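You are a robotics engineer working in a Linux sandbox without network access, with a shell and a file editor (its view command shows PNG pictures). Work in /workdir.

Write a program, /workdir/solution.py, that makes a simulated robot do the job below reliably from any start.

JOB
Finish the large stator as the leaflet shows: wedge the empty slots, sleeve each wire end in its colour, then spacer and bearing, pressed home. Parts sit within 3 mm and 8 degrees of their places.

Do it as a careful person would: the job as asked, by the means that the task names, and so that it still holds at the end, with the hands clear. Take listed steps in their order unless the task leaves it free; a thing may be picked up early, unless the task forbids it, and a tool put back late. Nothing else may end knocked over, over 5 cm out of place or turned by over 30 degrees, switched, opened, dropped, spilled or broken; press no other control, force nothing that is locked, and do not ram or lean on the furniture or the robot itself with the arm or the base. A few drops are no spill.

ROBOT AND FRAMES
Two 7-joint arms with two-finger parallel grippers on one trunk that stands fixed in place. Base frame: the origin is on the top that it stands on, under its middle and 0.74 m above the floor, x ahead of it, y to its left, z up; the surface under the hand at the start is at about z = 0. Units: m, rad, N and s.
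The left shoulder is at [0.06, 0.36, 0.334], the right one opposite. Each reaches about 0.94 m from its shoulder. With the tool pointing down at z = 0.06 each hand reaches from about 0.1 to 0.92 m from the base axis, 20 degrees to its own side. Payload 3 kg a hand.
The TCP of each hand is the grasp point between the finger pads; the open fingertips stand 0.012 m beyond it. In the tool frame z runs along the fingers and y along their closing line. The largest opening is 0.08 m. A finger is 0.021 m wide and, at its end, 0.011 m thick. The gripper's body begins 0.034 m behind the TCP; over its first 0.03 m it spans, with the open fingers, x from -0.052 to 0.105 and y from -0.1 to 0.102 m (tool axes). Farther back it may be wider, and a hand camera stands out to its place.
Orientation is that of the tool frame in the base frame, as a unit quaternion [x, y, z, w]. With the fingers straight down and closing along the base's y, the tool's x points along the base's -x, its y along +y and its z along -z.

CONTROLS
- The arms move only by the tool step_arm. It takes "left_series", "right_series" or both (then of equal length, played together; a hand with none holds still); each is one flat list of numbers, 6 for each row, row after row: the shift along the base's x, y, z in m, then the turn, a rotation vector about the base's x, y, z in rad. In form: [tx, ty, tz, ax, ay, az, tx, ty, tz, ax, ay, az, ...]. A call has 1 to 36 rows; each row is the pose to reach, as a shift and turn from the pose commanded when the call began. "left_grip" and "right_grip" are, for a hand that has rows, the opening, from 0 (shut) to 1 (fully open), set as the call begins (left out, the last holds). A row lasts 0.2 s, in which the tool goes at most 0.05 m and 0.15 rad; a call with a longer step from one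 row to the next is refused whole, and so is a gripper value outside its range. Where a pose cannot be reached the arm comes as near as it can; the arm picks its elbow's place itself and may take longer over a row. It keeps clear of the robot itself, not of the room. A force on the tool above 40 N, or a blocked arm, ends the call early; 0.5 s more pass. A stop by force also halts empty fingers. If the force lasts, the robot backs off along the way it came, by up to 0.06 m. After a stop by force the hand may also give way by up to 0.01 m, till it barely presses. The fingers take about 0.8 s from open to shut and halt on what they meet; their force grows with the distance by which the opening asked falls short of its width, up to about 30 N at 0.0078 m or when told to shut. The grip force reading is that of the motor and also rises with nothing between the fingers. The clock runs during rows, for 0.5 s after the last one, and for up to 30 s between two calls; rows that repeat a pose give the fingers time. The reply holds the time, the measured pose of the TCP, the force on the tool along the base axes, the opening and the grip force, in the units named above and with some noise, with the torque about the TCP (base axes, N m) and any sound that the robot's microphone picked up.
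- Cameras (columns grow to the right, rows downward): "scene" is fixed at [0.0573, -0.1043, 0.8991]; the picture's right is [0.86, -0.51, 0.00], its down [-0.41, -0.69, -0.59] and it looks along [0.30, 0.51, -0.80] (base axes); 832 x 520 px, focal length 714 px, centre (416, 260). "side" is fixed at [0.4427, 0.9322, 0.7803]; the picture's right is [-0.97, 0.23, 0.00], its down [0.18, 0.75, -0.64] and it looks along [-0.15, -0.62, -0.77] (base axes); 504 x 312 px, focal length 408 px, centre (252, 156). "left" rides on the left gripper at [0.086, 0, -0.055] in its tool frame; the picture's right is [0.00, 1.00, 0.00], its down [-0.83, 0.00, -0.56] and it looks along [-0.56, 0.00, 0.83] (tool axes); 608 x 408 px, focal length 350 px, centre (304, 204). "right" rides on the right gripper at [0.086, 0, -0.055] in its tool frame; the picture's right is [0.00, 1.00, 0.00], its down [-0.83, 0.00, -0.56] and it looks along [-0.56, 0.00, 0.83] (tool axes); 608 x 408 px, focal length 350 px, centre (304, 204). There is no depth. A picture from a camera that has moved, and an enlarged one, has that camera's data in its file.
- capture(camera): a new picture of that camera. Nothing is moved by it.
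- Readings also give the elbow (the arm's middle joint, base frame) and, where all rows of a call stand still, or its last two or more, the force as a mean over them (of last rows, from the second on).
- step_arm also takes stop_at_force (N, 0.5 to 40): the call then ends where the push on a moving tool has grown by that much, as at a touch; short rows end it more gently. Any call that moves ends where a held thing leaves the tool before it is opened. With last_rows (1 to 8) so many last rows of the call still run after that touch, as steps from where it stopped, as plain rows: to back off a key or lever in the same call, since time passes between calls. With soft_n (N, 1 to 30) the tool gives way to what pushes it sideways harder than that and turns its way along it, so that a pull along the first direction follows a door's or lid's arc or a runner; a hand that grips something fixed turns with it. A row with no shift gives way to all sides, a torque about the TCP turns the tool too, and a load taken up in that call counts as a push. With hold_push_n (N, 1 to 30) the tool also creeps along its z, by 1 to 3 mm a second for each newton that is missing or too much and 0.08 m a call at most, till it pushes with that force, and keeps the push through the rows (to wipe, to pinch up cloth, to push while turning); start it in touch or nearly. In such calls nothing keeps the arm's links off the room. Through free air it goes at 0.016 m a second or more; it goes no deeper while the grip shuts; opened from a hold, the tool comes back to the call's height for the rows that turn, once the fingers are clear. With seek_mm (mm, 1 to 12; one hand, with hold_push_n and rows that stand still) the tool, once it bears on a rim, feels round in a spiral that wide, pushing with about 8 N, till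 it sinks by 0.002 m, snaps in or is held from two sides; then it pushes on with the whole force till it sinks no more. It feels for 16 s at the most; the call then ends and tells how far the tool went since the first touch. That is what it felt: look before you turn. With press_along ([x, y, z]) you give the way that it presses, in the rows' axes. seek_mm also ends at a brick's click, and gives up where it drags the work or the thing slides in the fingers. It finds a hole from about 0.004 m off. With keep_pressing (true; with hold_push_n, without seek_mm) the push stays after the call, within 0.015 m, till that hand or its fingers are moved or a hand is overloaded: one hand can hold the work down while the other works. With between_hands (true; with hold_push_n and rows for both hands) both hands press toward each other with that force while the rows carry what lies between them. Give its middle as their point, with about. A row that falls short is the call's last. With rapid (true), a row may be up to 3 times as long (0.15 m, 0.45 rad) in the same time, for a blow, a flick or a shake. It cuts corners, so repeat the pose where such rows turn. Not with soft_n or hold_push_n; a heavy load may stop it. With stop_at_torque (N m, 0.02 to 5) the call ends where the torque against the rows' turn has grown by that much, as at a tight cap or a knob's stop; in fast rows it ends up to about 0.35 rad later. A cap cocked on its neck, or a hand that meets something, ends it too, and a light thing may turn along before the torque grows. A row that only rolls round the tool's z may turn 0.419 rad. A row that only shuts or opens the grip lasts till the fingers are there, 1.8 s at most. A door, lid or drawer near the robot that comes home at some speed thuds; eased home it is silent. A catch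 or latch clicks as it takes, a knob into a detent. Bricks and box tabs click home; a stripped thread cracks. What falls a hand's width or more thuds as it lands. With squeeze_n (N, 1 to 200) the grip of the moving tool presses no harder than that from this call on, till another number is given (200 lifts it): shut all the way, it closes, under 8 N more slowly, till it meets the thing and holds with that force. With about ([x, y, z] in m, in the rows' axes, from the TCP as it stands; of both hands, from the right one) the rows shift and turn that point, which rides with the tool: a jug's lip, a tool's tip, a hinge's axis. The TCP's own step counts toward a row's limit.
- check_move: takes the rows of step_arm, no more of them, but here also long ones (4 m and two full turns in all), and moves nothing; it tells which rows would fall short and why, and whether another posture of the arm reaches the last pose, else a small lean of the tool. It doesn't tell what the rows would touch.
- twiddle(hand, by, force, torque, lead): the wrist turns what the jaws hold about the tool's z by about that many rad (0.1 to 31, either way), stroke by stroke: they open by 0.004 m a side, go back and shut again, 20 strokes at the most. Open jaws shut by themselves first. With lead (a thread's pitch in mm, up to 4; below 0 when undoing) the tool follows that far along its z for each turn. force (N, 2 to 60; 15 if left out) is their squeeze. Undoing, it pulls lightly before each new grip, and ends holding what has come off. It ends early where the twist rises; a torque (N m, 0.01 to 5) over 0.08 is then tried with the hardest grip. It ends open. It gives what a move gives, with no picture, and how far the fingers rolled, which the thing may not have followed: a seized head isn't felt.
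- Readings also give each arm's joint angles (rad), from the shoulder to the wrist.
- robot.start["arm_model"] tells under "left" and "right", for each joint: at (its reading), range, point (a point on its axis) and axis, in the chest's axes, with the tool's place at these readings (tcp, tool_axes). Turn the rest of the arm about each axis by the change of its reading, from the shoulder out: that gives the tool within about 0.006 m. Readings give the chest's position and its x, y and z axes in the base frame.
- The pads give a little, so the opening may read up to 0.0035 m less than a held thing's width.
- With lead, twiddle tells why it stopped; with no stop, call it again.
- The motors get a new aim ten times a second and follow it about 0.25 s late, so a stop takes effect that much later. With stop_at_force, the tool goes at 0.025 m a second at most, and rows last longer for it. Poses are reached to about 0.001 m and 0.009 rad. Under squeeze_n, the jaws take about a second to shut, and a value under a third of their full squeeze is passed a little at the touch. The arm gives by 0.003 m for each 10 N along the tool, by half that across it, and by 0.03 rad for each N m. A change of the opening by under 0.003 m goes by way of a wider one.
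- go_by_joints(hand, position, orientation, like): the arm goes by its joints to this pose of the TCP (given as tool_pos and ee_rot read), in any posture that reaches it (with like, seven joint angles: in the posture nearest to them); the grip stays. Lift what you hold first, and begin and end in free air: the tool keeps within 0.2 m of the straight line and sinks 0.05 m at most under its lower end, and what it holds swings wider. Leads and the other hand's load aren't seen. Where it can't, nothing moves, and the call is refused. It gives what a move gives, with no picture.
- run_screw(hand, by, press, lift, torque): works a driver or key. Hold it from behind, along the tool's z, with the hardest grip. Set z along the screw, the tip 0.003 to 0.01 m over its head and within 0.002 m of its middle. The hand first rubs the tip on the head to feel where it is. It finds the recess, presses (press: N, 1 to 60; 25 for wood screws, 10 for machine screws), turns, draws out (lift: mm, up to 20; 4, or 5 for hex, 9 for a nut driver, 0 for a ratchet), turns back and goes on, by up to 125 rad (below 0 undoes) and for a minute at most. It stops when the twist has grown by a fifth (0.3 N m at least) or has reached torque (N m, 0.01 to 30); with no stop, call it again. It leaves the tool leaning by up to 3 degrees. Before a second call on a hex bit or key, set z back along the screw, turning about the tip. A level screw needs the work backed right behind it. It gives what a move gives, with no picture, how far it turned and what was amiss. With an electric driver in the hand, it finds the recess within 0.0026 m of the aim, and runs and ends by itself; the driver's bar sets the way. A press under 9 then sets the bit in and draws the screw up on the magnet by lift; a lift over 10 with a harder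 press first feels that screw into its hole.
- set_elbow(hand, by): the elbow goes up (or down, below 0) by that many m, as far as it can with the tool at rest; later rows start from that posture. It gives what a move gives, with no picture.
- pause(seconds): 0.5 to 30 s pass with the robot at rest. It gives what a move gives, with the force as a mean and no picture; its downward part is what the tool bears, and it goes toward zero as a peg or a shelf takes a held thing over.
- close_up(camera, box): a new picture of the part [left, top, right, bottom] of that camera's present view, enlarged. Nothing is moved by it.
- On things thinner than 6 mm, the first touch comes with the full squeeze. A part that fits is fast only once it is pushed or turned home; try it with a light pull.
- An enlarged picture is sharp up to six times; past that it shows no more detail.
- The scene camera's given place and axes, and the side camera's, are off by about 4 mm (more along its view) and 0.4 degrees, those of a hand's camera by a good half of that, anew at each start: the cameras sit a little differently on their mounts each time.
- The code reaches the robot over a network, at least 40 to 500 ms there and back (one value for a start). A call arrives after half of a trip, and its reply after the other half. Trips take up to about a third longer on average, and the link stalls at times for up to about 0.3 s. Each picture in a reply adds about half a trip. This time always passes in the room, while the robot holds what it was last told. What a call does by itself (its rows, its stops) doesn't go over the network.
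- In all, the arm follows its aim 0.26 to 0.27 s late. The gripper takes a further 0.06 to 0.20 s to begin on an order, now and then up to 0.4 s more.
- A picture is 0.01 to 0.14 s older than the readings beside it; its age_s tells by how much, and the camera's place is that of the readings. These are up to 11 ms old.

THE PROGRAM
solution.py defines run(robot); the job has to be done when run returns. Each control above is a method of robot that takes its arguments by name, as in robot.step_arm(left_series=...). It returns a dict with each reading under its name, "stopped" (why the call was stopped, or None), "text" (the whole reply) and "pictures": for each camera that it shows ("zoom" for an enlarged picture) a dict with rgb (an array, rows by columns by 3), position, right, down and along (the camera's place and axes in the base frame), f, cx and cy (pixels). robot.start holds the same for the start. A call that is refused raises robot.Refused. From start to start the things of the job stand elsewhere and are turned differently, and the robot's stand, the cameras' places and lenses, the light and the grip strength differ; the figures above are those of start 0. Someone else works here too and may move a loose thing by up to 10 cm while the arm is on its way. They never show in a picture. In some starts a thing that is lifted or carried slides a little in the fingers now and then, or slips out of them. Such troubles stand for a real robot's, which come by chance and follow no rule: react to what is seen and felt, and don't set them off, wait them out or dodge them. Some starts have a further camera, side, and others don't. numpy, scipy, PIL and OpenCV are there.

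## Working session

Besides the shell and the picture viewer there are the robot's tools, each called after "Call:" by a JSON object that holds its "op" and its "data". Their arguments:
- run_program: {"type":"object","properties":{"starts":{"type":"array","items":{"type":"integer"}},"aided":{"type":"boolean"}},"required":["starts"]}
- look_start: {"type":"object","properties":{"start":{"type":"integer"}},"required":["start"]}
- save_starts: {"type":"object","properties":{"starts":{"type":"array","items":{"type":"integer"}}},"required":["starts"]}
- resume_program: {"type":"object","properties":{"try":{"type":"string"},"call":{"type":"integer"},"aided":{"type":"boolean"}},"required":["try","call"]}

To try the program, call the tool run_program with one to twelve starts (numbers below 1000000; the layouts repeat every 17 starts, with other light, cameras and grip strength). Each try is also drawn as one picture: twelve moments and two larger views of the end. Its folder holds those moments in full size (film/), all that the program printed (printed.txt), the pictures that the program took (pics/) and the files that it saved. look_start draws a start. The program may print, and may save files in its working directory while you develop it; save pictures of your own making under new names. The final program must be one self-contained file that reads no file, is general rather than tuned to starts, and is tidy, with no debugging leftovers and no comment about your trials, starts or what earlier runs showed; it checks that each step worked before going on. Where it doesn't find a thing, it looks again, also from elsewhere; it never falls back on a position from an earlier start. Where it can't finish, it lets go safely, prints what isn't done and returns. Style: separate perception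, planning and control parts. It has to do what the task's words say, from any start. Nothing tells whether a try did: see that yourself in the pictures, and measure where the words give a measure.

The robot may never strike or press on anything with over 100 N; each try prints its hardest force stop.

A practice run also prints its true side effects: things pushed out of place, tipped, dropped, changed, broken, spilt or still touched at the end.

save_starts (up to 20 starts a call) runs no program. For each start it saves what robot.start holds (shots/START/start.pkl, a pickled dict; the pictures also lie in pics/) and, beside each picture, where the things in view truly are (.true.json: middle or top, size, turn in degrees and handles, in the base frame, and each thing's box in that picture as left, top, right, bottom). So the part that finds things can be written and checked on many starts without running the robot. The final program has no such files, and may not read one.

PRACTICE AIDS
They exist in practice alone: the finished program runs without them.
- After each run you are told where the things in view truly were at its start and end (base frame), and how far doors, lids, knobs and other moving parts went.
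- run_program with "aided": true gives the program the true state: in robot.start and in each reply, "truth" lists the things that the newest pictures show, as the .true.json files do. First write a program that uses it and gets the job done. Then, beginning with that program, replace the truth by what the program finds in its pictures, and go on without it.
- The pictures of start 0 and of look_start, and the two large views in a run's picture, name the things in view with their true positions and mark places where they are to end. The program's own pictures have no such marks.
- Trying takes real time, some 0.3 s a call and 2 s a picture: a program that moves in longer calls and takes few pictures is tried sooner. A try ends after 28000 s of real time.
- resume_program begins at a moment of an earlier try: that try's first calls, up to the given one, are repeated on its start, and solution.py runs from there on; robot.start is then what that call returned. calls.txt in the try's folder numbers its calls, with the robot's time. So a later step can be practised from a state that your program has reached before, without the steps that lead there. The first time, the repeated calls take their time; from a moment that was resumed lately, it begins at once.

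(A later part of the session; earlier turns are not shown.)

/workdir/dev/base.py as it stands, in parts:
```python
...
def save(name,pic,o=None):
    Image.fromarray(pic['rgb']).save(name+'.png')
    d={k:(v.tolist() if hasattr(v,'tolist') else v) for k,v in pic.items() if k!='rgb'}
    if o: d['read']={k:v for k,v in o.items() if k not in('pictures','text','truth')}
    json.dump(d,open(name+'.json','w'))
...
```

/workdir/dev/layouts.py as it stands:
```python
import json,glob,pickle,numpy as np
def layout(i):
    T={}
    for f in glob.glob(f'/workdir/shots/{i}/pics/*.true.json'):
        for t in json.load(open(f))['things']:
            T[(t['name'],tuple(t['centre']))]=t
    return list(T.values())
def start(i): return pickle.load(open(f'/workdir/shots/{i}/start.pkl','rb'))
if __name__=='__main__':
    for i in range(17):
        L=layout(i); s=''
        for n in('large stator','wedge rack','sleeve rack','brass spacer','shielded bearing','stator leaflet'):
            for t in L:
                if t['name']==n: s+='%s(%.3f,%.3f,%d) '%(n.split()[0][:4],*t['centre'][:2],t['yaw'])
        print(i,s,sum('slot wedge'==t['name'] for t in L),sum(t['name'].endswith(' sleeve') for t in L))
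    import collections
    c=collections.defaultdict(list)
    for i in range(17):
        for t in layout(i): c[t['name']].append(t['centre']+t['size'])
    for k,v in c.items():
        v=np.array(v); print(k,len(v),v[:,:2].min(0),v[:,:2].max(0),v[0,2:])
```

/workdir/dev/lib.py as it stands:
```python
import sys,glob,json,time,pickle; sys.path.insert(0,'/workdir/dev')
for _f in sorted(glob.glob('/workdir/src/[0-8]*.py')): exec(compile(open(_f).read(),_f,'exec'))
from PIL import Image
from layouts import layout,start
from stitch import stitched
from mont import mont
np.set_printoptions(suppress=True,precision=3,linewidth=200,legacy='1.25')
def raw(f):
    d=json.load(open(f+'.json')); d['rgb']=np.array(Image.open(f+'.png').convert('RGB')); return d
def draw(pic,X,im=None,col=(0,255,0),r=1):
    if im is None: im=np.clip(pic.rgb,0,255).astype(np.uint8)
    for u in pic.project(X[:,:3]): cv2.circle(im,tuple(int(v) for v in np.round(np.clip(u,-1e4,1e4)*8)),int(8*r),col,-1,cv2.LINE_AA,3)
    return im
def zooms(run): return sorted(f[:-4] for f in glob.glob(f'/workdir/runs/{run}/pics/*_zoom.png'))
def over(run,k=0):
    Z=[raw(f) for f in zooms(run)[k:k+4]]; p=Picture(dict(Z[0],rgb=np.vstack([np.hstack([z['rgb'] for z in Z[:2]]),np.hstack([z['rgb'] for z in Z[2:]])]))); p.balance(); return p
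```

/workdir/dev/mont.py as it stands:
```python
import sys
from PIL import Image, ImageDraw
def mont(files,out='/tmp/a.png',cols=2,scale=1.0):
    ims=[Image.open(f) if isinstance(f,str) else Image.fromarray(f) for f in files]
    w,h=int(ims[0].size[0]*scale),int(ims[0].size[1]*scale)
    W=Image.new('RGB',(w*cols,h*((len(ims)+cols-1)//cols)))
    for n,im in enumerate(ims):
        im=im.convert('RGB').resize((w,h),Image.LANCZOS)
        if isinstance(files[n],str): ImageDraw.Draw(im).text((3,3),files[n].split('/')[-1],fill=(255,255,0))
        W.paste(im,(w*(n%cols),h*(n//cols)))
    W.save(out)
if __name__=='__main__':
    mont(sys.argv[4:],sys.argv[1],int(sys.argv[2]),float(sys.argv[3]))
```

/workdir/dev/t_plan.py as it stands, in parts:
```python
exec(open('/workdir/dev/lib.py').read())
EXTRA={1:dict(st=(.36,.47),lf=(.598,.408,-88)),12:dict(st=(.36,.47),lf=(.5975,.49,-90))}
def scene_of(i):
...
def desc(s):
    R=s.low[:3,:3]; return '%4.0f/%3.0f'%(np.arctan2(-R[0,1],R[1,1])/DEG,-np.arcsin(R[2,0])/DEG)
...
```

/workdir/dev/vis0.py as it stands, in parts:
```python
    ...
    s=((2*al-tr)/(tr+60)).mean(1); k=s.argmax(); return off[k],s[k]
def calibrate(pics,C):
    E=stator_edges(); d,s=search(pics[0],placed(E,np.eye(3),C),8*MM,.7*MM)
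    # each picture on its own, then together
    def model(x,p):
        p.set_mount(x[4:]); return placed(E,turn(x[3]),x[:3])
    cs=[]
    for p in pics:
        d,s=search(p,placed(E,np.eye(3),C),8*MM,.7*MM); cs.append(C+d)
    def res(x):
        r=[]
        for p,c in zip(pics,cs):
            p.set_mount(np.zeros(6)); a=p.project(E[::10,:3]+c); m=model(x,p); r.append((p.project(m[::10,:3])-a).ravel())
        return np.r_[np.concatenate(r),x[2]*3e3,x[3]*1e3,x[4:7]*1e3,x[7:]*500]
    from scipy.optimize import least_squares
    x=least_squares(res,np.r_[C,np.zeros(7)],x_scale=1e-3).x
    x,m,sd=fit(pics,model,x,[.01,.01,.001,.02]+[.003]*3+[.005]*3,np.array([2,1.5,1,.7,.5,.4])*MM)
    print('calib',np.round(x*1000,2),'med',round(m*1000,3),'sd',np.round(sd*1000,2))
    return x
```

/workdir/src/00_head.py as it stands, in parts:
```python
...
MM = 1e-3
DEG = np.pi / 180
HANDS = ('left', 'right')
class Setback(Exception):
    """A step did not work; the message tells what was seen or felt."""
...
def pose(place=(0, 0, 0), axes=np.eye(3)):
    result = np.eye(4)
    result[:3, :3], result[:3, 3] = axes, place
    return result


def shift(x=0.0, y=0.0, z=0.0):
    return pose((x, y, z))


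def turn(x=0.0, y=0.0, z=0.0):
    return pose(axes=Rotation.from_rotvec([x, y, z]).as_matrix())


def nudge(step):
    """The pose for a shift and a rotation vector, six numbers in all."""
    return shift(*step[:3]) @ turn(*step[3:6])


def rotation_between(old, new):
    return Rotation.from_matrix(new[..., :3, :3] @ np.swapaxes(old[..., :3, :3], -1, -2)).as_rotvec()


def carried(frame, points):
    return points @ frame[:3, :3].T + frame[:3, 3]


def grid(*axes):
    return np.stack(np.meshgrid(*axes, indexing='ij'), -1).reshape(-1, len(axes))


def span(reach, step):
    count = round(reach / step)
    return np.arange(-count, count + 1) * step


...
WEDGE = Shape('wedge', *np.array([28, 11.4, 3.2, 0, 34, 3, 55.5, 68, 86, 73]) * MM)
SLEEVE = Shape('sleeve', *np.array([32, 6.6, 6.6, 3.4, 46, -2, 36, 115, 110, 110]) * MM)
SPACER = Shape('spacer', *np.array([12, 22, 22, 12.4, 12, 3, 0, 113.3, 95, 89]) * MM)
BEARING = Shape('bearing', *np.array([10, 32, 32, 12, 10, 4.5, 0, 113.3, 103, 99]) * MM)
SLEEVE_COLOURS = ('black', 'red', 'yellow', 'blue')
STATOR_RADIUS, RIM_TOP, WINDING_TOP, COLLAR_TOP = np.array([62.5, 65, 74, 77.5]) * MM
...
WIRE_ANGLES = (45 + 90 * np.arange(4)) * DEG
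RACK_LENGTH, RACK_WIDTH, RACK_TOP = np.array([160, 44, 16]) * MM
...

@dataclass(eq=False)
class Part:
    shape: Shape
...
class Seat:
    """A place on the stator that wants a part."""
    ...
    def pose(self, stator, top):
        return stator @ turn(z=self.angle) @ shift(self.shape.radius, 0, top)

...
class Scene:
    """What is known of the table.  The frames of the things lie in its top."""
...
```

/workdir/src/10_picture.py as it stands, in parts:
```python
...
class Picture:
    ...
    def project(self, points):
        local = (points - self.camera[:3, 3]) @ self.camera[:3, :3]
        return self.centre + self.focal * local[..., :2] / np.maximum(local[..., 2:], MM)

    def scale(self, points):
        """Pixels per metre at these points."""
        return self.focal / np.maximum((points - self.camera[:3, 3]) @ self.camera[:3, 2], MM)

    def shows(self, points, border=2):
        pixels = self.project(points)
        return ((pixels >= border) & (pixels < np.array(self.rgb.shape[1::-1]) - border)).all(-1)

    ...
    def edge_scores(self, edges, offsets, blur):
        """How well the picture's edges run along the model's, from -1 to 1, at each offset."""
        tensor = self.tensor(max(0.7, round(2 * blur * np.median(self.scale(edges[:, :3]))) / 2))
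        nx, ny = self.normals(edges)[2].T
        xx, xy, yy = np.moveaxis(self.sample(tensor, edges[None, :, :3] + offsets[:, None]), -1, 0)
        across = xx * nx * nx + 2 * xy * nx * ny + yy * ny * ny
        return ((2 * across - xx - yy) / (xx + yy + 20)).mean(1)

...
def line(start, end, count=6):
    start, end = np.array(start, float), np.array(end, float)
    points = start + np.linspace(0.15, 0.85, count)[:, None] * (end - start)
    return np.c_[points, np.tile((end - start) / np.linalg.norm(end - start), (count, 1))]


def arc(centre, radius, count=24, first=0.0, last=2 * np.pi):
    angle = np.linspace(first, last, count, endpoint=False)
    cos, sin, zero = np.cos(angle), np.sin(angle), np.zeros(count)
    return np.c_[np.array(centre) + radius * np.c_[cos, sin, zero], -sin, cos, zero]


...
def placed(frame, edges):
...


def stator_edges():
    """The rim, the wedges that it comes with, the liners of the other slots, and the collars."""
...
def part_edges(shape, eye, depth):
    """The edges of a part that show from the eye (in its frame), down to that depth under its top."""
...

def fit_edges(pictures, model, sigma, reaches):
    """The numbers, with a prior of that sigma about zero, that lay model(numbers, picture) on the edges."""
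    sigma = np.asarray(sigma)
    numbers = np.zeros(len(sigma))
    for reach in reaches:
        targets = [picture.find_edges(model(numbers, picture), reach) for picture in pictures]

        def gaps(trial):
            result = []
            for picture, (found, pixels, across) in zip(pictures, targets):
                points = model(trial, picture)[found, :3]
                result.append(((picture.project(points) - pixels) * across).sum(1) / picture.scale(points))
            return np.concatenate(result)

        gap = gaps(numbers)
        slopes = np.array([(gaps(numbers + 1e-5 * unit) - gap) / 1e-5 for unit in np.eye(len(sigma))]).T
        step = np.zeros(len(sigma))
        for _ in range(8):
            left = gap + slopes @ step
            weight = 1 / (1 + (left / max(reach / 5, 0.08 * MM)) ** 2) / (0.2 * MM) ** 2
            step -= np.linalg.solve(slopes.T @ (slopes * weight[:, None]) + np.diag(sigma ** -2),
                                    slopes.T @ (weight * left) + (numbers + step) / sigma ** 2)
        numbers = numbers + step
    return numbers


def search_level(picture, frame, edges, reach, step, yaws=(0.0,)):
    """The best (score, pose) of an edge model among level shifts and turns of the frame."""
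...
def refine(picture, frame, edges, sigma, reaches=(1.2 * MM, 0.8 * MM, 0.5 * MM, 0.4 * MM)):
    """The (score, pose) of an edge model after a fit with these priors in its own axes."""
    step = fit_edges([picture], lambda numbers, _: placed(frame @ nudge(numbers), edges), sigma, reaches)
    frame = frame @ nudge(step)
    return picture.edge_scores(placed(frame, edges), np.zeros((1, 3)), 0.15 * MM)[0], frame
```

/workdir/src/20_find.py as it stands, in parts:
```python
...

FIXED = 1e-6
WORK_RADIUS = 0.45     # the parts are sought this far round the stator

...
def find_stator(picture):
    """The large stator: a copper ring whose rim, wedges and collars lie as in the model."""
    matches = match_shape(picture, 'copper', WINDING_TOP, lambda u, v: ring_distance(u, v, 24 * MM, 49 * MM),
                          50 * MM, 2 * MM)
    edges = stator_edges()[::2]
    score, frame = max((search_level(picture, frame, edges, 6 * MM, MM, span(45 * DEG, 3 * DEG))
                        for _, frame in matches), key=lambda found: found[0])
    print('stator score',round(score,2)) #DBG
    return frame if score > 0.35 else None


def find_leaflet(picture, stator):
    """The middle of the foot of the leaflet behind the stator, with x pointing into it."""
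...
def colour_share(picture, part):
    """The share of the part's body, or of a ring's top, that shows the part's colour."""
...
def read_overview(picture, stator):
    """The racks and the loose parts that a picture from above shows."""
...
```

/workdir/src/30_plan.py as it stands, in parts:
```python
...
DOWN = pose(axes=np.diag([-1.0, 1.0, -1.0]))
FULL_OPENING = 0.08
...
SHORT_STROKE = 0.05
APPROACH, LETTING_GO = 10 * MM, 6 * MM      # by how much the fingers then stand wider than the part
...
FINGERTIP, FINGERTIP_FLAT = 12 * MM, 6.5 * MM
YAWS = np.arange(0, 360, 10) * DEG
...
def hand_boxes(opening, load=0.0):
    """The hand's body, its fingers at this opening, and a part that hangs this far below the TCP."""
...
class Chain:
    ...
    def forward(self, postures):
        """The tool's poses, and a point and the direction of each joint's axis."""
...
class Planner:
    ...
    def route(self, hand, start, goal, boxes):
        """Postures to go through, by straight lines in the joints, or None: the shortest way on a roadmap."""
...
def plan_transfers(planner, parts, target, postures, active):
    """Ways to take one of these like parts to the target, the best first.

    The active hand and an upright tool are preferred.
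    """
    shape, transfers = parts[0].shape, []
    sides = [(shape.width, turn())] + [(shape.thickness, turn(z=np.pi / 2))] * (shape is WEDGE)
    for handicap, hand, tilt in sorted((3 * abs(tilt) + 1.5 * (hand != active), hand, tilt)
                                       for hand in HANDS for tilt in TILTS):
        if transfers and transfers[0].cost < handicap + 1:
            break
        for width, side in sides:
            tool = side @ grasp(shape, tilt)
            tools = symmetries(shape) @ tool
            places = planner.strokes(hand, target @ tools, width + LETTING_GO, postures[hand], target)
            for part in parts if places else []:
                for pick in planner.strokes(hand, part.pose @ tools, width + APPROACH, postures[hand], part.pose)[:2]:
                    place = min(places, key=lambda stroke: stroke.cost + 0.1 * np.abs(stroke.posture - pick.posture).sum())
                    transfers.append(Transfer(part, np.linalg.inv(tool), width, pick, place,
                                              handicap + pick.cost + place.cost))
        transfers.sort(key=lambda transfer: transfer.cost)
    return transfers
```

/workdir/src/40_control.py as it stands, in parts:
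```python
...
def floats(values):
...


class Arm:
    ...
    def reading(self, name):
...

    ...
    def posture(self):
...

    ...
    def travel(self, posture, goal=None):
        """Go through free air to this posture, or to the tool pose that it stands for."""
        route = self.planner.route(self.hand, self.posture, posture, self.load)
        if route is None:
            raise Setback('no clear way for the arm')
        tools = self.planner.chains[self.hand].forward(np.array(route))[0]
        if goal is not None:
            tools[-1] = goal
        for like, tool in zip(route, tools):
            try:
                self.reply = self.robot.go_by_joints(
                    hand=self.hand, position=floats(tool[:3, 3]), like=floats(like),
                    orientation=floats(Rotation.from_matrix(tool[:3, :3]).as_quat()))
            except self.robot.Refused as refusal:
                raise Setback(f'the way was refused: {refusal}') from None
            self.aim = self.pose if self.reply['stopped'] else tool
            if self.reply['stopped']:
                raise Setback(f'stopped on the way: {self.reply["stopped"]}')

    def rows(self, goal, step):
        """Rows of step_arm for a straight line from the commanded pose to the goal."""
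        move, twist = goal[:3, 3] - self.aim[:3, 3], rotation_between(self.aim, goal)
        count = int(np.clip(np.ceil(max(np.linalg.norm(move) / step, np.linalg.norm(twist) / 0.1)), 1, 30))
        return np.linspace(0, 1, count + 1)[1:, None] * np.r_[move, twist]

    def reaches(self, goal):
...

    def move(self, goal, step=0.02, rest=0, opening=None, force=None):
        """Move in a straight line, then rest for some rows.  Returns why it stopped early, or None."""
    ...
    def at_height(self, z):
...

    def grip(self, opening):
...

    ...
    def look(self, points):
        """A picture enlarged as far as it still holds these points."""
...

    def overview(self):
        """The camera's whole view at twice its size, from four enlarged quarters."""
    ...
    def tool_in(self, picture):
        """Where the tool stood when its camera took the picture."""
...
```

```bash
cd /workdir; cat > src/25_measure.py <<'E'
def calibrate(pictures, stator):
    """The stator's pose and the camera's mount, from pictures of the stator from several sides."""
    edges = stator_edges()
    sigma = np.array([10 * MM, 10 * MM, 0.3 * MM, FIXED, FIXED, 5 * DEG] + [3 * MM] * 3 + [0.3 * DEG] * 3)

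    def model(numbers, picture):
        picture.camera = picture.given @ nudge(numbers[6:])
        return placed(stator @ nudge(numbers), edges)

    seen = [picture.project(placed(search_level(picture, stator, edges[::2], 9 * MM, 0.75 * MM,
                                                span(3 * DEG, 1.5 * DEG))[1], edges)[::10, :3]) for picture in pictures]

    def gaps(numbers):
        points = [model(numbers, picture)[::10, :3] for picture in pictures]
        return np.concatenate([(picture.project(at) - pixels).ravel() / picture.scale(at).mean() / (3 * MM)
                               for picture, at, pixels in zip(pictures, points, seen)] + [numbers / sigma])

    numbers = least_squares(gaps, np.zeros(12), x_scale=sigma, loss='soft_l1').x
    numbers = fit_edges(pictures, model, sigma, np.array([2, 1.5, 1, 0.7, 0.5, 0.4]) * MM, numbers)
    score = min(edge_score(picture, model(numbers, picture)) for picture in pictures)
    print('calibrate',(numbers*1e3).round(2),[round(float(edge_score(p, model(numbers, p))),2) for p in pictures]) #DBG
    if score < GOOD_STATOR:
        raise Setback('the stator is not where it was seen')
    return stator @ nudge(numbers), nudge(numbers[6:])


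def measure_stator(picture, stator):
    """The stator's pose from close by, or None."""
    edges = stator_edges()
    edges = edges[picture.shows(placed(stator, edges)[:, :3], 8)]
    _, frame = search_level(picture, stator, edges[::2], 6 * MM, 0.75 * MM, span(4 * DEG, 2 * DEG))
    score, frame = refine(picture, frame, edges, [MM, MM, 0.1 * MM, FIXED, FIXED, DEG])
    print('  stator',round(score,2),((frame-stator)[:3,3]*1e3).round(2),(rotation_between(stator,frame)/DEG).round(2)) #DBG
    show('stator',picture,placed(frame,edges)) #DBG
    return frame if score > GOOD_STATOR else None


def seen_edges(picture, part, depth):
    return part_edges(part.shape, carried(np.linalg.inv(part.pose), picture.camera[:3, 3]), depth)


def measure_part(picture, part):
    """The pose of a waiting part from close by, or None."""
    shape = part.shape
    edges = seen_edges(picture, part, min(shape.length, shape.stored - RACK_TOP) if shape is WEDGE else shape.length)
    yaws = span(6 * DEG, 3 * DEG) if shape is WEDGE else (0.0,)
    _, frame = search_level(picture, part.pose, edges, 7 * MM, 0.35 * MM, yaws)
    lean = DEG if shape in (WEDGE, SLEEVE) else FIXED
    score, frame = refine(picture, frame, edges, [MM, MM, 0.05 * MM, lean, lean, 2 * DEG if shape is WEDGE else FIXED])
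    share = colour_share(picture, Part(shape, part.colour, frame))
    print('  part',part.colour,round(score,2),round(share,2),((frame-part.pose)[:3,3]*1e3).round(2),(rotation_between(part.pose,frame)/DEG).round(2)) #DBG
    show('part',picture,placed(frame,edges)) #DBG
    return frame if score > 0.4 and share > 0.5 else None


def measure_held(picture, tool, part, held):
    """How a part that should sit like this in the tool truly sits there, or None.

    Between the fingers it can only slide, and turn about their closing line.
    """
    shape = part.shape

    def edges_at(frame):
        return placed(frame, seen_edges(picture, Part(shape, part.colour, frame), shape.length))

    offsets = grid(span(6 * MM, 0.4 * MM), [0.0], span(10 * MM, 0.4 * MM))
    best = (-np.inf, held)
    for swing in span(24 * DEG, 2 * DEG):
        trial = turn(y=swing) @ held
        scores = (picture.edge_scores(edges_at(tool @ trial), offsets @ tool[:3, :3].T, 0.2 * MM)
                  - 10 * np.linalg.norm(offsets, axis=1) - 0.3 * abs(swing))
        best = max(best, (scores.max(), shift(*offsets[scores.argmax()]) @ trial), key=lambda found: found[0])
    step = fit_edges([picture], lambda numbers, _: edges_at(tool @ nudge(numbers) @ best[1]),
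                     [0.3 * MM, 0.3 * MM, 0.15 * MM, 0.5 * DEG, DEG, 0.5 * DEG if shape is WEDGE else FIXED],
                     np.array([0.8, 0.6, 0.4]) * MM)
    found = nudge(step) @ best[1]
    score = edge_score(picture, edges_at(tool @ found))
    print('  held',part.colour,round(score,2),((found-held)[:3,3]*1e3).round(2),(rotation_between(held,found)/DEG).round(2)) #DBG
    show('held',picture,edges_at(tool@found)) #DBG
    return found if score > 0.3 else None


E
cat > src/50_job.py <<'E'
# ==========================================================================
# The job
# ==========================================================================

PARKED = np.array([-1.0, -0.9, 0.0, 2.5, 0.0, 1.4, 0.0])
CLEAR_HEIGHT = 0.42
SURVEY_PLACES = ((0.385, 0.25, 0.55),)
TOUCH = 3.0
PROBES = np.array([(0, 0), (0, 0), (1, 0), (-1, 0), (0, 1), (0, -1), (2, 0), (-2, 0)]) * MM


class Job:
    def __init__(self, robot):
        self.scene = Scene()
        self.planner = Planner(robot.start, self.scene)
        self.arms = {hand: Arm(robot, hand, self.planner) for hand in HANDS}
        self.arm = self.arms['right']

    def use(self, hand):
        """Let this hand work, with the other one out of its way."""
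        if hand != self.arm.hand:
            self.arm.travel(PARKED)
            self.arms[hand].reply = self.arm.reply
            self.arm = self.arms[hand]

    def view_from(self, tools):
        strokes = self.planner.strokes(self.arm.hand, tools, FULL_OPENING, self.arm.posture, shortest=0)
        if not strokes:
            raise Setback('no place to look from')
        self.arm.travel(strokes[0].posture, strokes[0].high)
        self.arm.move(self.arm.aim, rest=1)

    def survey(self):
        arm, scene = self.arm, self.scene
        for place in SURVEY_PLACES:
            self.view_from([pose(place, [[0, 1, 0], [1, 0, 0], [0, 0, -1]]) @ np.linalg.inv(arm.camera)])
            picture = arm.overview()
            scene.stator = find_stator(picture)
            scene.leaflet = find_leaflet(picture, scene.stator)
            if arm.mount is None:
                scene.racks, scene.parts = read_overview(picture, scene.stator)
                self.calibrate()
                picture.camera = picture.given @ arm.mount
                scene.leaflet = find_leaflet(picture, scene.stator)
            scene.racks, scene.parts = read_overview(picture, scene.stator)

    def calibrate(self):
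        arm, pictures = self.arm, []
        for stroke in plan_views(self.planner, arm.hand, arm.camera, arm.posture):
            arm.travel(stroke.posture, stroke.high)
            arm.move(arm.aim, rest=1)
            pictures.append(arm.look(carried(self.scene.stator, arc((0, 0, RIM_TOP), STATOR_RADIUS + 12 * MM)[:, :3])))
        self.scene.stator, arm.mount = calibrate(pictures, self.scene.stator)
        for p in pictures: show('calib',p,placed(self.scene.stator,stator_edges())) #DBG

    def pick(self, transfer):
        arm, part, stroke = self.arm, transfer.part, transfer.pick
        arm.grip(transfer.width + APPROACH)
        arm.travel(stroke.posture, stroke.high)
        if not arm.reaches(stroke.low):
            raise Setback('out of reach')
        arm.move(shift(z=SHORT_STROKE) @ stroke.low, rest=2)
        found = measure_part(arm.look(box_round(part.pose, part.shape, 10 * MM)), part)
        if found is None:
            raise Setback('not seen where it was')
        goal = stood_up(found) @ np.linalg.inv(part.pose) @ stroke.low
        part.pose = stood_up(found)
        arm.move(shift(z=22 * MM) @ goal, 0.01)
        stopped = arm.move(goal, 4 * MM, rest=1, force=5)
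        print('  pick err',((arm.pose-goal)[:3,3]*1e3).round(2),stopped) #DBG
        if stopped:
            raise Setback('the fingers met something')
        arm.grip(0)
        print('  width',arm.width,arm.reading('contact_force')) #DBG
        if not -3 * MM < arm.width - transfer.width < MM:
            raise Setback('the grip missed')
        held = np.linalg.inv(arm.pose) @ part.pose
        held[1, 3] = 0
        self.scene.parts.remove(part)
        arm.load = part.shape.length + part.shape.hold
        stopped = arm.move(shift(z=25 * MM) @ goal, 5 * MM) or arm.move(arm.at_height(stroke.high[2, 3]))
        if stopped:
            raise Setback(stopped)
        return held

    def insert(self, seat, transfer, held):
        arm, part, shape, stroke = self.arm, transfer.part, seat.shape, transfer.place
        arm.travel(stroke.posture, stroke.high)
        over = shape.entry + shape.length
        planned = np.linalg.inv(self.scene.stator) @ stroke.low @ transfer.held

        def tool_for(top, probe=(0, 0)):
            return (self.scene.stator @ shift(z=top - shape.release) @ planned @ shift(*probe) @ np.linalg.inv(held))

        for probe in PROBES:
            stopped = arm.move(tool_for(over + 15 * MM), rest=2)
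            if stopped:
                raise Setback(stopped)
            stator = measure_stator(arm.look(box_round(seat.pose(self.scene.stator, 70 * MM), shape, 45 * MM)), self.scene.stator)
            if stator is None:
                raise Setback('the stator is not where it was')
            self.scene.stator = stator
            picture = arm.look(box_round(arm.pose @ held, shape, 6 * MM))
            held = measure_held(picture, arm.tool_in(picture), part, held)
            if held is None:
                raise Setback('the part is not seen in the fingers')
            goal = tool_for(over + 2.5 * MM, probe)
            arm.move(goal, 4 * MM, rest=1)
            print('  hover err',((arm.pose-goal)[:3,3]*1e3).round(2)) #DBG
            goal = tool_for(over - 4 * MM, probe)
            stopped = arm.move(goal, 0.7 * MM, force=TOUCH)
            print('  entry err',((arm.pose-goal)[:3,3]*1e3).round(2),stopped,arm.reading('contact_force')) #DBG
            if not stopped:
                goal = tool_for(shape.release, probe)
                stopped = arm.move(goal, 1.5 * MM, force=2 * TOUCH)
                print('  down err',((arm.pose-goal)[:3,3]*1e3).round(2),stopped,arm.reading('contact_force')) #DBG
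                break
        else:
            raise Setback('it does not go in')
        arm.grip(transfer.width + LETTING_GO)
        arm.load = 0.0
        self.scene.filled.append(seat)
        if shape in (SPACER, BEARING):
            self.press_ring(seat, tool_for(shape.release))
        arm.move(shift(z=30 * MM) @ arm.aim, 5 * MM)
        arm.move(arm.at_height(max(stroke.high[2, 3], arm.aim[2, 3])), rest=2)
        p=arm.look(box_round(seat.pose(self.scene.stator, shape.home), shape, 20 * MM)); show('done',p,np.zeros((0,6))) #DBG

    def press_ring(self, seat, tool):
        arm, shape = self.arm, seat.shape
        arm.move(shift(z=shape.release + 20 * MM - tool[2, 3]) @ tool, 4 * MM)
        arm.grip(16 * MM)
        stopped = arm.move(arm.at_height(shape.home + FINGERTIP - 5 * MM), 1.2 * MM, force=18)
        print('  press',(arm.pose[2,3]-FINGERTIP-shape.home)*1e3,stopped,'snap' in arm.reply['text']) #DBG

    def fit(self, seat):
        parts = [part for part in self.scene.parts if part.colour == seat.colour]
        postures = {hand: arm.posture for hand, arm in self.arms.items()}
        transfers = plan_transfers(self.planner, parts, seat.pose(self.scene.stator, seat.shape.release), postures, self.arm.hand)
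        if not transfers:
            raise Setback('no plan')
        transfer = transfers[0]
        print(seat,transfer.pick.hand,round(transfer.cost,2),'tilt',round(np.arccos(-transfer.pick.low[2,2])/DEG),'t',self.arm.reply['time']) #DBG
        self.use(transfer.pick.hand)
        if self.arm.mount is None:
            self.calibrate()
        self.insert(seat, transfer, self.pick(transfer))

    def do(self):
        for arm in self.arms.values():
            arm.move(arm.at_height(CLEAR_HEIGHT), 0.04)
        self.use('left')
        self.survey()
        seats = ([Seat(WEDGE, 'white', angle * DEG) for angle in (180, 0, 90, 270)]
                 + [Seat(SLEEVE, colour, angle) for colour, angle in zip(SLEEVE_COLOURS, WIRE_ANGLES)]
                 + [Seat(SPACER, 'brass', 0.0), Seat(BEARING, 'steel', 0.0)])
        for seat in seats:
            self.fit(seat)


def run(robot):
    try:
        Job(robot).do()
    except Setback as setback:
        print('Not done:', setback)
E
cat > src/90_debug.py <<'E'


from PIL import Image as _Image
_count=[0]
np.set_printoptions(suppress=True,precision=3,linewidth=200,legacy='1.25')
def show(name,picture,edges):
    im=np.clip(picture.rgb,0,255).astype(np.uint8)
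    for u in picture.project(edges[:,:3]): cv2.circle(im,tuple(int(v) for v in np.round(np.clip(u,-1e4,1e4)*8)),8,(0,255,0),-1,cv2.LINE_AA,3)
    _count[0]+=1; _Image.fromarray(im).save('d%03d_%s.jpg'%(_count[0],name),quality=90)
E
python3 - <<'E'
import re
def sub(f,a,b):
    s=open(f).read(); assert s.count(a)==1,(f,a,s.count(a)); open(f,'w').write(s.replace(a,b))
f='/workdir/src/10_picture.py'
sub(f,'''def fit_edges(pictures, model, sigma, reaches):''','''def edge_score(picture, edges):
    return picture.edge_scores(edges, np.zeros((1, 3)), 0.15 * MM)[0]


def fit_edges(pictures, model, sigma, reaches, first=0.0):''')
sub(f,'numbers = np.zeros(len(sigma))\n    for reach','numbers = np.zeros(len(sigma)) + first\n    for reach')
sub(f,"return picture.edge_scores(placed(frame, edges), np.zeros((1, 3)), 0.15 * MM)[0], frame","return edge_score(picture, placed(frame, edges)), frame")
f='/workdir/src/20_find.py'
sub(f,"FIXED = 1e-6\n","FIXED = 1e-6           # the prior of a number that is not to be fitted\nGOOD_STATOR = 0.35     # the least edge score of the stator\n")
sub(f,"return frame if score > 0.35 else None","return frame if score > GOOD_STATOR else None")
f='/workdir/src/00_head.py'
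sub(f,'''def grid(*axes):''','''def stood_up(frame):
    """The frame with its z turned upright."""
    return pose(frame[:3, 3]) @ turn(z=np.arctan2(frame[1, 0] - frame[0, 1], frame[0, 0] + frame[1, 1]))


def grid(*axes):''')
sub(f,'''@dataclass(eq=False)
class Part:''','''def box_round(frame, shape, margin):
    """The corners of a box round a part at this pose."""
    x, y = shape.thickness / 2 + margin, shape.width / 2 + margin
    return carried(frame, grid([-x, x], [-y, y], [-shape.length, 0]))


@dataclass(eq=False)
class Part:''')
f='/workdir/src/30_plan.py'
open(f,'a').write('''def plan_views(planner, hand, camera, now):
    """Places from which the hand's camera sees the stator from sides that differ widely, the farthest first."""
    middle, views = carried(planner.scene.stator, np.array([0, 0, RIM_TOP])), []
    for distance, count in ((0.33, 1), (0.21, 3)):
        aimed = np.linalg.inv(camera @ shift(z=distance))[:3, 3]
        tools = [pose(middle) @ turn(z=yaw) @ turn(y=tilt) @ DOWN @ pose(camera[:3, :3] @ aimed @ np.eye(3)) for yaw in YAWS[::2] for tilt in (0, 20 * DEG)]
        strokes = planner.strokes(hand, tools, FULL_OPENING, now, shortest=0)

        def likeness(stroke):
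            return sum(max(0, 2 - np.linalg.norm(rotation_between(view.high, stroke.high))) ** 2 for view in views)

        for _ in range(min(count, len(strokes))):
            views.append(min(strokes, key=lambda stroke: stroke.cost + likeness(stroke)))
            strokes = [stroke for stroke in strokes if stroke is not views[-1]]
    return views


''')
sub(f,'''        aimed = np.linalg.inv(camera @ shift(z=distance))[:3, 3]
        tools = [pose(middle) @ turn(z=yaw) @ turn(y=tilt) @ DOWN @ pose(camera[:3, :3] @ aimed @ np.eye(3)) for yaw in YAWS[::2] for tilt in (0, 20 * DEG)]
''','''        back = pose(-carried(camera, np.array([0, 0, distance])))
        tools = [pose(middle) @ turn(z=yaw) @ turn(y=tilt) @ DOWN @ back for yaw in YAWS[::2] for tilt in (0, -20 * DEG)]
''')
f='/workdir/src/40_control.py'
sub(f,"posture, self.load)","posture, hand_boxes(self.width, self.load))")
E
cat > dev/b.sh <<'E'
#!/bin/bash
cd /workdir; cat src/*.py > solution.py; python3 -m py_compile solution.py && echo built
E
chmod +x dev/b.sh; dev/b.sh; python3 - <<'E'
exec(open('/workdir/dev/t_plan.py').read().split("if __name__")[0])
for i in(0,5,1):
  sc=scene_of(i); st=start(i); pl=Planner(st,sc)
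  class R: start=st
  for h in HANDS:
    a=Arm(R,h,pl); t=time.time()
    for v in plan_views(pl,h,a.camera,PARKED): print(i,h,desc(v),v.high[:3,3],(v.high@a.camera)[:3,2],round(v.cost,2))
    print(time.time()-t)
E
```

```text
built
0 left -100/ -0 [0.378 0.468 0.284] [-0.099 -0.552 -0.828] 0.3
0 left  160/ 20 [0.427 0.345 0.18 ] [-0.761  0.279 -0.586] 0.46
0 left   -0/ -0 [0.328 0.37  0.184] [ 0.561 -0.002 -0.828] 2.18
0 left  100/ -0 [0.365 0.338 0.184] [-0.096  0.553 -0.828] 1.78
1.1726431846618652
0 right   60/ -0 [0.31  0.285 0.282] [ 0.282  0.485 -0.828] 0.37
0 right  140/ 20 [0.413 0.325 0.18 ] [-0.62   0.522 -0.586] 0.59
0 right  -20/ -0 [0.331 0.381 0.183] [ 0.527 -0.194 -0.828] 1.04
0 right  160/ -0 [0.389 0.359 0.183] [-0.527  0.194 -0.828] 1.15
1.1810221672058105
5 left -100/ -0 [0.378 0.268 0.284] [-0.098 -0.553 -0.827] 0.31
5 left  140/ 20 [0.414 0.124 0.18 ] [-0.621  0.522 -0.585] 0.5
5 left   40/ -0 [0.335 0.15  0.184] [ 0.431  0.36  -0.827] 0.64
5 left -160/ -0 [0.39  0.181 0.184] [-0.528 -0.191 -0.827] 0.44
1.1771049499511719
5 right   60/ -0 [0.31  0.083 0.283] [ 0.281  0.486 -0.827] 0.29
5 right  -40/ 20 [0.305 0.216 0.18 ] [ 0.621 -0.522 -0.585] 0.47
5 right  180/ -0 [0.393 0.17  0.183] [-0.562  0.001 -0.827] 0.53
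5 right -120/ 20 [0.396 0.232 0.18 ] [-0.406 -0.702 -0.585] 0.66
1.3013722896575928
1 left  -80/ -0 [0.343 0.568 0.284] [ 0.098 -0.553 -0.827] 0.27
1 left  180/ 20 [0.431 0.47  0.18 ] [-0.811  0.    -0.585] 0.43
1 left  100/ -0 [0.365 0.438 0.184] [-0.098  0.553 -0.827] 1.38
1 left   20/ -0 [0.33  0.459 0.184] [ 0.528  0.192 -0.827] 2.11
1.053506851196289
1 right   60/ 20 [0.275 0.324 0.235] [ 0.406  0.702 -0.585] 0.4
1 right  100/ 20 [0.371 0.4   0.18 ] [-0.141  0.799 -0.585] 0.55
1 right   40/ 20 [0.305 0.425 0.18 ] [ 0.621  0.521 -0.585] 0.66
1 right  120/ 20 [0.395 0.408 0.18 ] [-0.405  0.702 -0.585] 1.7
0.8568637371063232
```

```bash
cd /workdir; sed -i 's/for tilt in (0, -20 \* DEG)/for tilt in (0, 20 * DEG)/' src/30_plan.py; dev/b.sh
```

```text
built
```

Call:
{"op": "run_program", "data": {"starts": [5]}}

```text
start 5: the program ran to its end; ended at 77 s after 32 calls; force stops 0; side effects: none; picture: runs/014_start5/film.png
truly, at the start (base frame, m): red sleeve middle [0.444, -0.014, 0.03], turned -105.0 degrees; yellow sleeve middle [0.423, -0.091, 0.03], turned -105.0 degrees; blue sleeve middle [0.454, 0.025, 0.03], turned -105.0 degrees; black sleeve middle [0.434, -0.053, 0.03], turned -105.0 degrees; slot wedge middle [0.379, 0.416, 0.02], turned -119.0 degrees; slot wedge middle [0.36, 0.381, 0.02], turned -119.0 degrees; slot wedge middle [0.341, 0.346, 0.02], turned -119.0 degrees; slot wedge middle [0.321, 0.311, 0.02], turned -119.0 degrees; brass spacer middle [0.471, 0.256, 0.006], turned 6.0 degrees; shielded bearing middle [0.277, 0.049, 0.005], turned 122.0 degrees; stator leaflet middle [0.618, 0.196, 0.133], turned -91.0 degrees; folded blue shorts middle [0.33, 0.683, 0.024], turned -89.0 degrees; folded grey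 shorts middle [0.324, 0.674, 0.008], turned -91.0 degrees; large stator middle [0.36, 0.17, 0.061], turned -90.0 degrees; sleeve rack middle [0.439, -0.033, 0.014], turned -105.0 degrees; wedge rack middle [0.35, 0.363, 0.008], turned -119.0 degrees
truly, at the end (base frame, m): red sleeve middle [0.444, -0.014, 0.03], turned -105.0 degrees; yellow sleeve middle [0.423, -0.091, 0.03], turned -105.0 degrees; blue sleeve middle [0.454, 0.025, 0.03], turned -105.0 degrees; black sleeve middle [0.434, -0.053, 0.03], turned -105.0 degrees; slot wedge middle [0.379, 0.416, 0.02], turned -119.0 degrees; slot wedge middle [0.36, 0.381, 0.02], turned -119.0 degrees; slot wedge middle [0.341, 0.346, 0.02], turned -119.0 degrees; slot wedge middle [0.321, 0.311, 0.02], turned -119.0 degrees; brass spacer middle [0.471, 0.256, 0.006], turned 6.0 degrees; shielded bearing middle [0.277, 0.049, 0.005], turned 122.0 degrees; large stator middle [0.36, 0.17, 0.061], turned -90.0 degrees; stator leaflet middle [0.618, 0.196, 0.133], turned -91.0 degrees; wedge rack middle [0.35, 0.363, 0.008], turned -119.0 degrees; sleeve rack middle [0.439, -0.033, 0.014], turned -105.0 degrees
'yellow': -0.0, 'blue': -0.0}
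  station {'white': -0.0, 'black': -0.0, 'red': -0.0, 'yellow': 1.0, 'blue': -0.0}
  station {'white': -0.0, 'black': 1.0, 'red': -0.0, 'yellow': -0.0, 'blue': -0.0}
  station {'white': -0.0, 'black': -0.0, 'red': 1.0, 'yellow': -0.0, 'blue': -0.0}
  station {'white': 0.31, 'black': 0.16, 'red': -0.0, 'yellow': -0.0, 'blue': 1.0}
   spacer [0.47  0.254] 0.98 0.97 1.0
   spacer [0.658 0.19 ] 0.57 0.25 1.0
   spacer [0.406 0.232] 0.53 0.47 0.96
   spacer [0.312 0.232] 0.53 0.51 1.0
   spacer [0.632 0.175] 0.52 0.1 1.0
   spacer [ 0.544 -0.063] 0.52 0.3 1.0
   spacer [0.532 0.394] 0.52 0.23 1.0
   bearing [0.275 0.046] 0.99 0.96 1.0
   bearing [0.57  0.046] 0.61 0.57 1.0
   bearing [ 0.548 -0.061] 0.52 0.19 0.79
   bearing [ 0.406 -0.21 ] 0.51 0.29 0.58
   bearing [0.596 0.214] 0.48 0.53 1.0
   bearing [0.63  0.028] 0.47 0.36 0.92
calibrate [ 1.86  2.45  0.24 -0.    0.    1.88  1.45  1.82  1.92  1.25  1.61 -2.94] [0.79, 0.8, 0.75, 0.78]
leaflet [(0.98, array([0.519, 0.192])), (0.49, array([0.528, 0.423])), (0.48, array([ 0.639, -0.168]))]
racks [(0.95, array([0.35 , 0.362])), (0.92, array([ 0.438, -0.03 ])), (0.88, array([0.1  , 0.632])), (0.74, array([0.1  , 0.548]))]
  station {'white': 1.0, 'black': -0.0, 'red': -0.0, 'yellow': -0.0, 'blue': -0.0}
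  station {'white': 1.0, 'black': -0.0, 'red': -0.0, 'yellow': -0.0, 'blue': -0.0}
  station {'white': 1.0, 'black': -0.0, 'red': -0.0, 'yellow': -0.0, 'blue': -0.0}
  station {'white': 1.0, 'black': -0.0, 'red': -0.0, 'yellow': -0.0, 'blue': -0.0}
  station {'white': -0.0, 'black': -0.0, 'red': -0.0, 'yellow': 1.0, 'blue': -0.0}
  station {'white': -0.0, 'black': 1.0, 'red': -0.0, 'yellow': -0.0, 'blue': -0.0}
  station {'white': -0.0, 'black': -0.0, 'red': 1.0, 'yellow': -0.0, 'blue': -0.0}
  station {'white': 0.31, 'black': 0.16, 'red': -0.0, 'yellow': -0.0, 'blue': 1.0}
   spacer [0.471 0.256] 0.99 0.97 1.0
   spacer [0.658 0.194] 0.56 0.25 1.0
   spacer [0.406 0.234] 0.55 0.46 0.96
   spacer [0.532 0.396] 0.53 0.24 1.0
   spacer [ 0.545 -0.059] 0.52 0.3 1.0
   spacer [0.632 0.178] 0.52 0.11 1.0
   spacer [0.314 0.234] 0.51 0.5 1.0
   bearing [0.278 0.049] 1.0 0.96 1.0
   bearing [0.569 0.056] 0.61 0.57 1.0
   bearing [ 0.549 -0.057] 0.51 0.19 0.88
   bearing [ 0.409 -0.206] 0.49 0.29 0.54
   bearing [0.597 0.217] 0.49 0.53 1.0
   bearing [0.631 0.032] 0.47 0.36 0.92
wedge at 180 degrees right 2.33 tilt 0 t 39.4
Not done: the way was refused: it found no way there; nothing moved
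```

```bash
cd /workdir; cut -c1-260 runs/014_start5/calls.txt | tail -16; grep -n "racks\|calibrate" runs/014_start5/printed.txt; ls runs/014_start5
```

```text
16 29.3 s go_by_joints
17 30.6 s step_arm
18 30.9 s close_up
19 38.1 s go_by_joints
20 39.4 s step_arm
21 39.8 s close_up
22 55.1 s go_by_joints
23 60.3 s go_by_joints
24 61.6 s step_arm
25 61.9 s close_up
26 66.6 s go_by_joints
27 67.9 s step_arm
28 68.2 s close_up
29 74.2 s go_by_joints
30 75.5 s step_arm
31 75.8 s close_up
3:racks [(0.95, array([0.35 , 0.362])), (0.92, array([ 0.436, -0.034])), (0.88, array([0.1 , 0.57])), (0.75, array([0.1  , 0.654]))]
25:calibrate [ 1.86  2.45  0.24 -0.    0.    1.88  1.45  1.82  1.92  1.25  1.61 -2.94] [0.79, 0.8, 0.75, 0.78]
27:racks [(0.95, array([0.35 , 0.362])), (0.92, array([ 0.438, -0.03 ])), (0.88, array([0.1  , 0.632])), (0.74, array([0.1  , 0.548]))]
calls.txt
d001_calib.jpg
d002_calib.jpg
d003_calib.jpg
d004_calib.jpg
film
film.png
pics
printed.txt
solution.py
```

View /workdir/runs/014_start5/film.png

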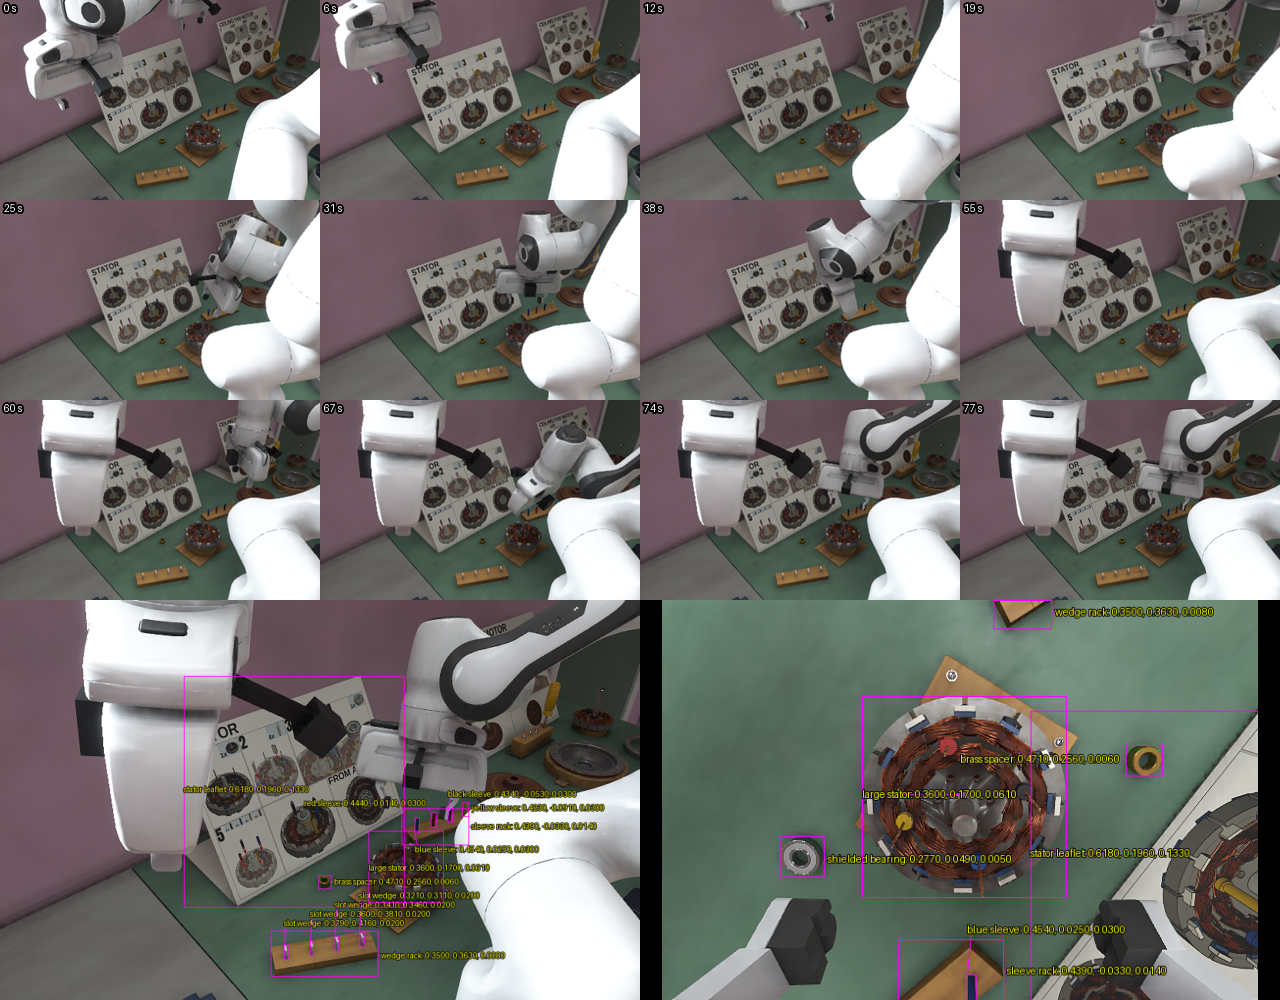

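```bash
cd /workdir; cat > dev/ed.py <<'E'
def sub(f,a,b,n=1):
    f='/workdir/src/'+f if not f.startswith('/') else f
    s=open(f).read(); assert s.count(a)==n,(f,a,s.count(a)); open(f,'w').write(s.replace(a,b))
def between(f,a,b,new):
    f='/workdir/src/'+f if not f.startswith('/') else f
    s=open(f).read(); assert s.count(a)==1,(f,a,s.count(a)); i=s.index(a); j=s.index(b,i+len(a)) if b else len(s); open(f,'w').write(s[:i]+new+s[j:])
E
python3 - <<'E'
exec(open('/workdir/dev/ed.py').read())
import glob,re
for f in glob.glob('/workdir/src/[0-8]*.py'):
    L=open(f).read().split('\n')
    L=[l.replace('print(','log(') if l.endswith('#DBG') else l for l in L]
    open(f,'w').write('\n'.join(L))
open('/workdir/src/90_debug.py','a').write('''def log(*a):
    with open('log.txt','a') as f: print(*a,file=f)
''')
between('40_control.py','''        tools = self.planner.chains[self.hand].forward(np.array(route))[0]''','''    def rows(''','''        for stop in route:
            self.hop(stop, goal if stop is route[-1] else None)

    def hop(self, posture, goal=None, splits=3):
        """Go straight to a posture by the joints; a hop that is refused is tried in two halves."""
        tool = self.planner.chains[self.hand].forward(posture[None])[0][0] if goal is None else goal
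        try:
            self.reply = self.robot.go_by_joints(hand=self.hand, position=floats(tool[:3, 3]), like=floats(posture),
                                                 orientation=floats(Rotation.from_matrix(tool[:3, :3]).as_quat()))
        except self.robot.Refused as refusal:
            log('  refused',self.posture,posture,refusal) #DBG
            if not splits:
                raise Setback(f'the way was refused: {refusal}') from None
            self.hop((self.posture + posture) / 2, None, splits - 1)
            self.hop(posture, goal, splits - 1)
            return
        if np.abs(self.posture-posture).max()>.15: log('  other posture',self.posture,posture) #DBG
        self.aim = self.pose if self.reply['stopped'] else tool
        if self.reply['stopped']:
            raise Setback(f'stopped on the way: {self.reply["stopped"]}')

''')
sub('20_find.py',"            log('  station'","            0 and log('  station'")
sub('20_find.py',"            log('  ',shape.name","            fit*colour_share(picture,part)>.55 and log('  ',shape.name")
sub('30_plan.py',"1.5 * (hand != active)","2.5 * (hand != active)")
open('/workdir/dev/lib.py','a').write('''
log=print
def show(*a): pass
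''')
E
dev/b.sh
```

```text
built
```

Call:
{"op": "run_program", "data": {"starts": [5]}}

```text
start 5: the program ran to its end; ended at 172 s after 79 calls; force stops 0; side effects: none; picture: runs/015_start5/film.png
truly, at the start (base frame, m): red sleeve middle [0.444, -0.014, 0.03], turned -105.0 degrees; yellow sleeve middle [0.423, -0.091, 0.03], turned -105.0 degrees; blue sleeve middle [0.454, 0.025, 0.03], turned -105.0 degrees; black sleeve middle [0.434, -0.053, 0.03], turned -105.0 degrees; slot wedge middle [0.379, 0.416, 0.02], turned -119.0 degrees; slot wedge middle [0.36, 0.381, 0.02], turned -119.0 degrees; slot wedge middle [0.341, 0.346, 0.02], turned -119.0 degrees; slot wedge middle [0.321, 0.311, 0.02], turned -119.0 degrees; brass spacer middle [0.471, 0.256, 0.006], turned 6.0 degrees; shielded bearing middle [0.277, 0.049, 0.005], turned 122.0 degrees; stator leaflet middle [0.618, 0.196, 0.133], turned -91.0 degrees; folded blue shorts middle [0.33, 0.683, 0.024], turned -89.0 degrees; folded grey shorts middle [0.324, 0.674, 0.008], turned -91.0 degrees; large stator middle [0.36, 0.17, 0.061], turned -90.0 degrees; sleeve rack middle [0.439, -0.033, 0.014], turned -105.0 degrees; wedge rack middle [0.35, 0.363, 0.008], turned -119.0 degrees
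truly, at the end (base frame, m): red sleeve middle [0.444, -0.014, 0.03], turned -105.0 degrees; yellow sleeve middle [0.423, -0.091, 0.03], turned -105.0 degrees; blue sleeve middle [0.454, 0.025, 0.03], turned -105.0 degrees; black sleeve middle [0.434, -0.053, 0.03], turned -105.0 degrees; slot wedge middle [0.305, 0.17, 0.059], turned -180.0 degrees; slot wedge middle [0.415, 0.17, 0.059], turned 180.0 degrees; slot wedge middle [0.34, 0.344, 0.02], turned -119.0 degrees; slot wedge middle [0.32, 0.308, 0.02], turned -119.0 degrees; brass spacer middle [0.471, 0.256, 0.006], turned 6.0 degrees; shielded bearing middle [0.277, 0.049, 0.005], turned 122.0 degrees; large stator middle [0.36, 0.17, 0.061], turned -90.0 degrees; wedge rack middle [0.35, 0.361, 0.008], turned -119.0 degrees; stator leaflet middle [0.618, 0.196, 0.133], turned -91.0 degrees; sleeve rack middle [0.439, -0.033, 0.014], turned -105.0 degrees
Not done: the way was refused: it found no way there; nothing moved
```

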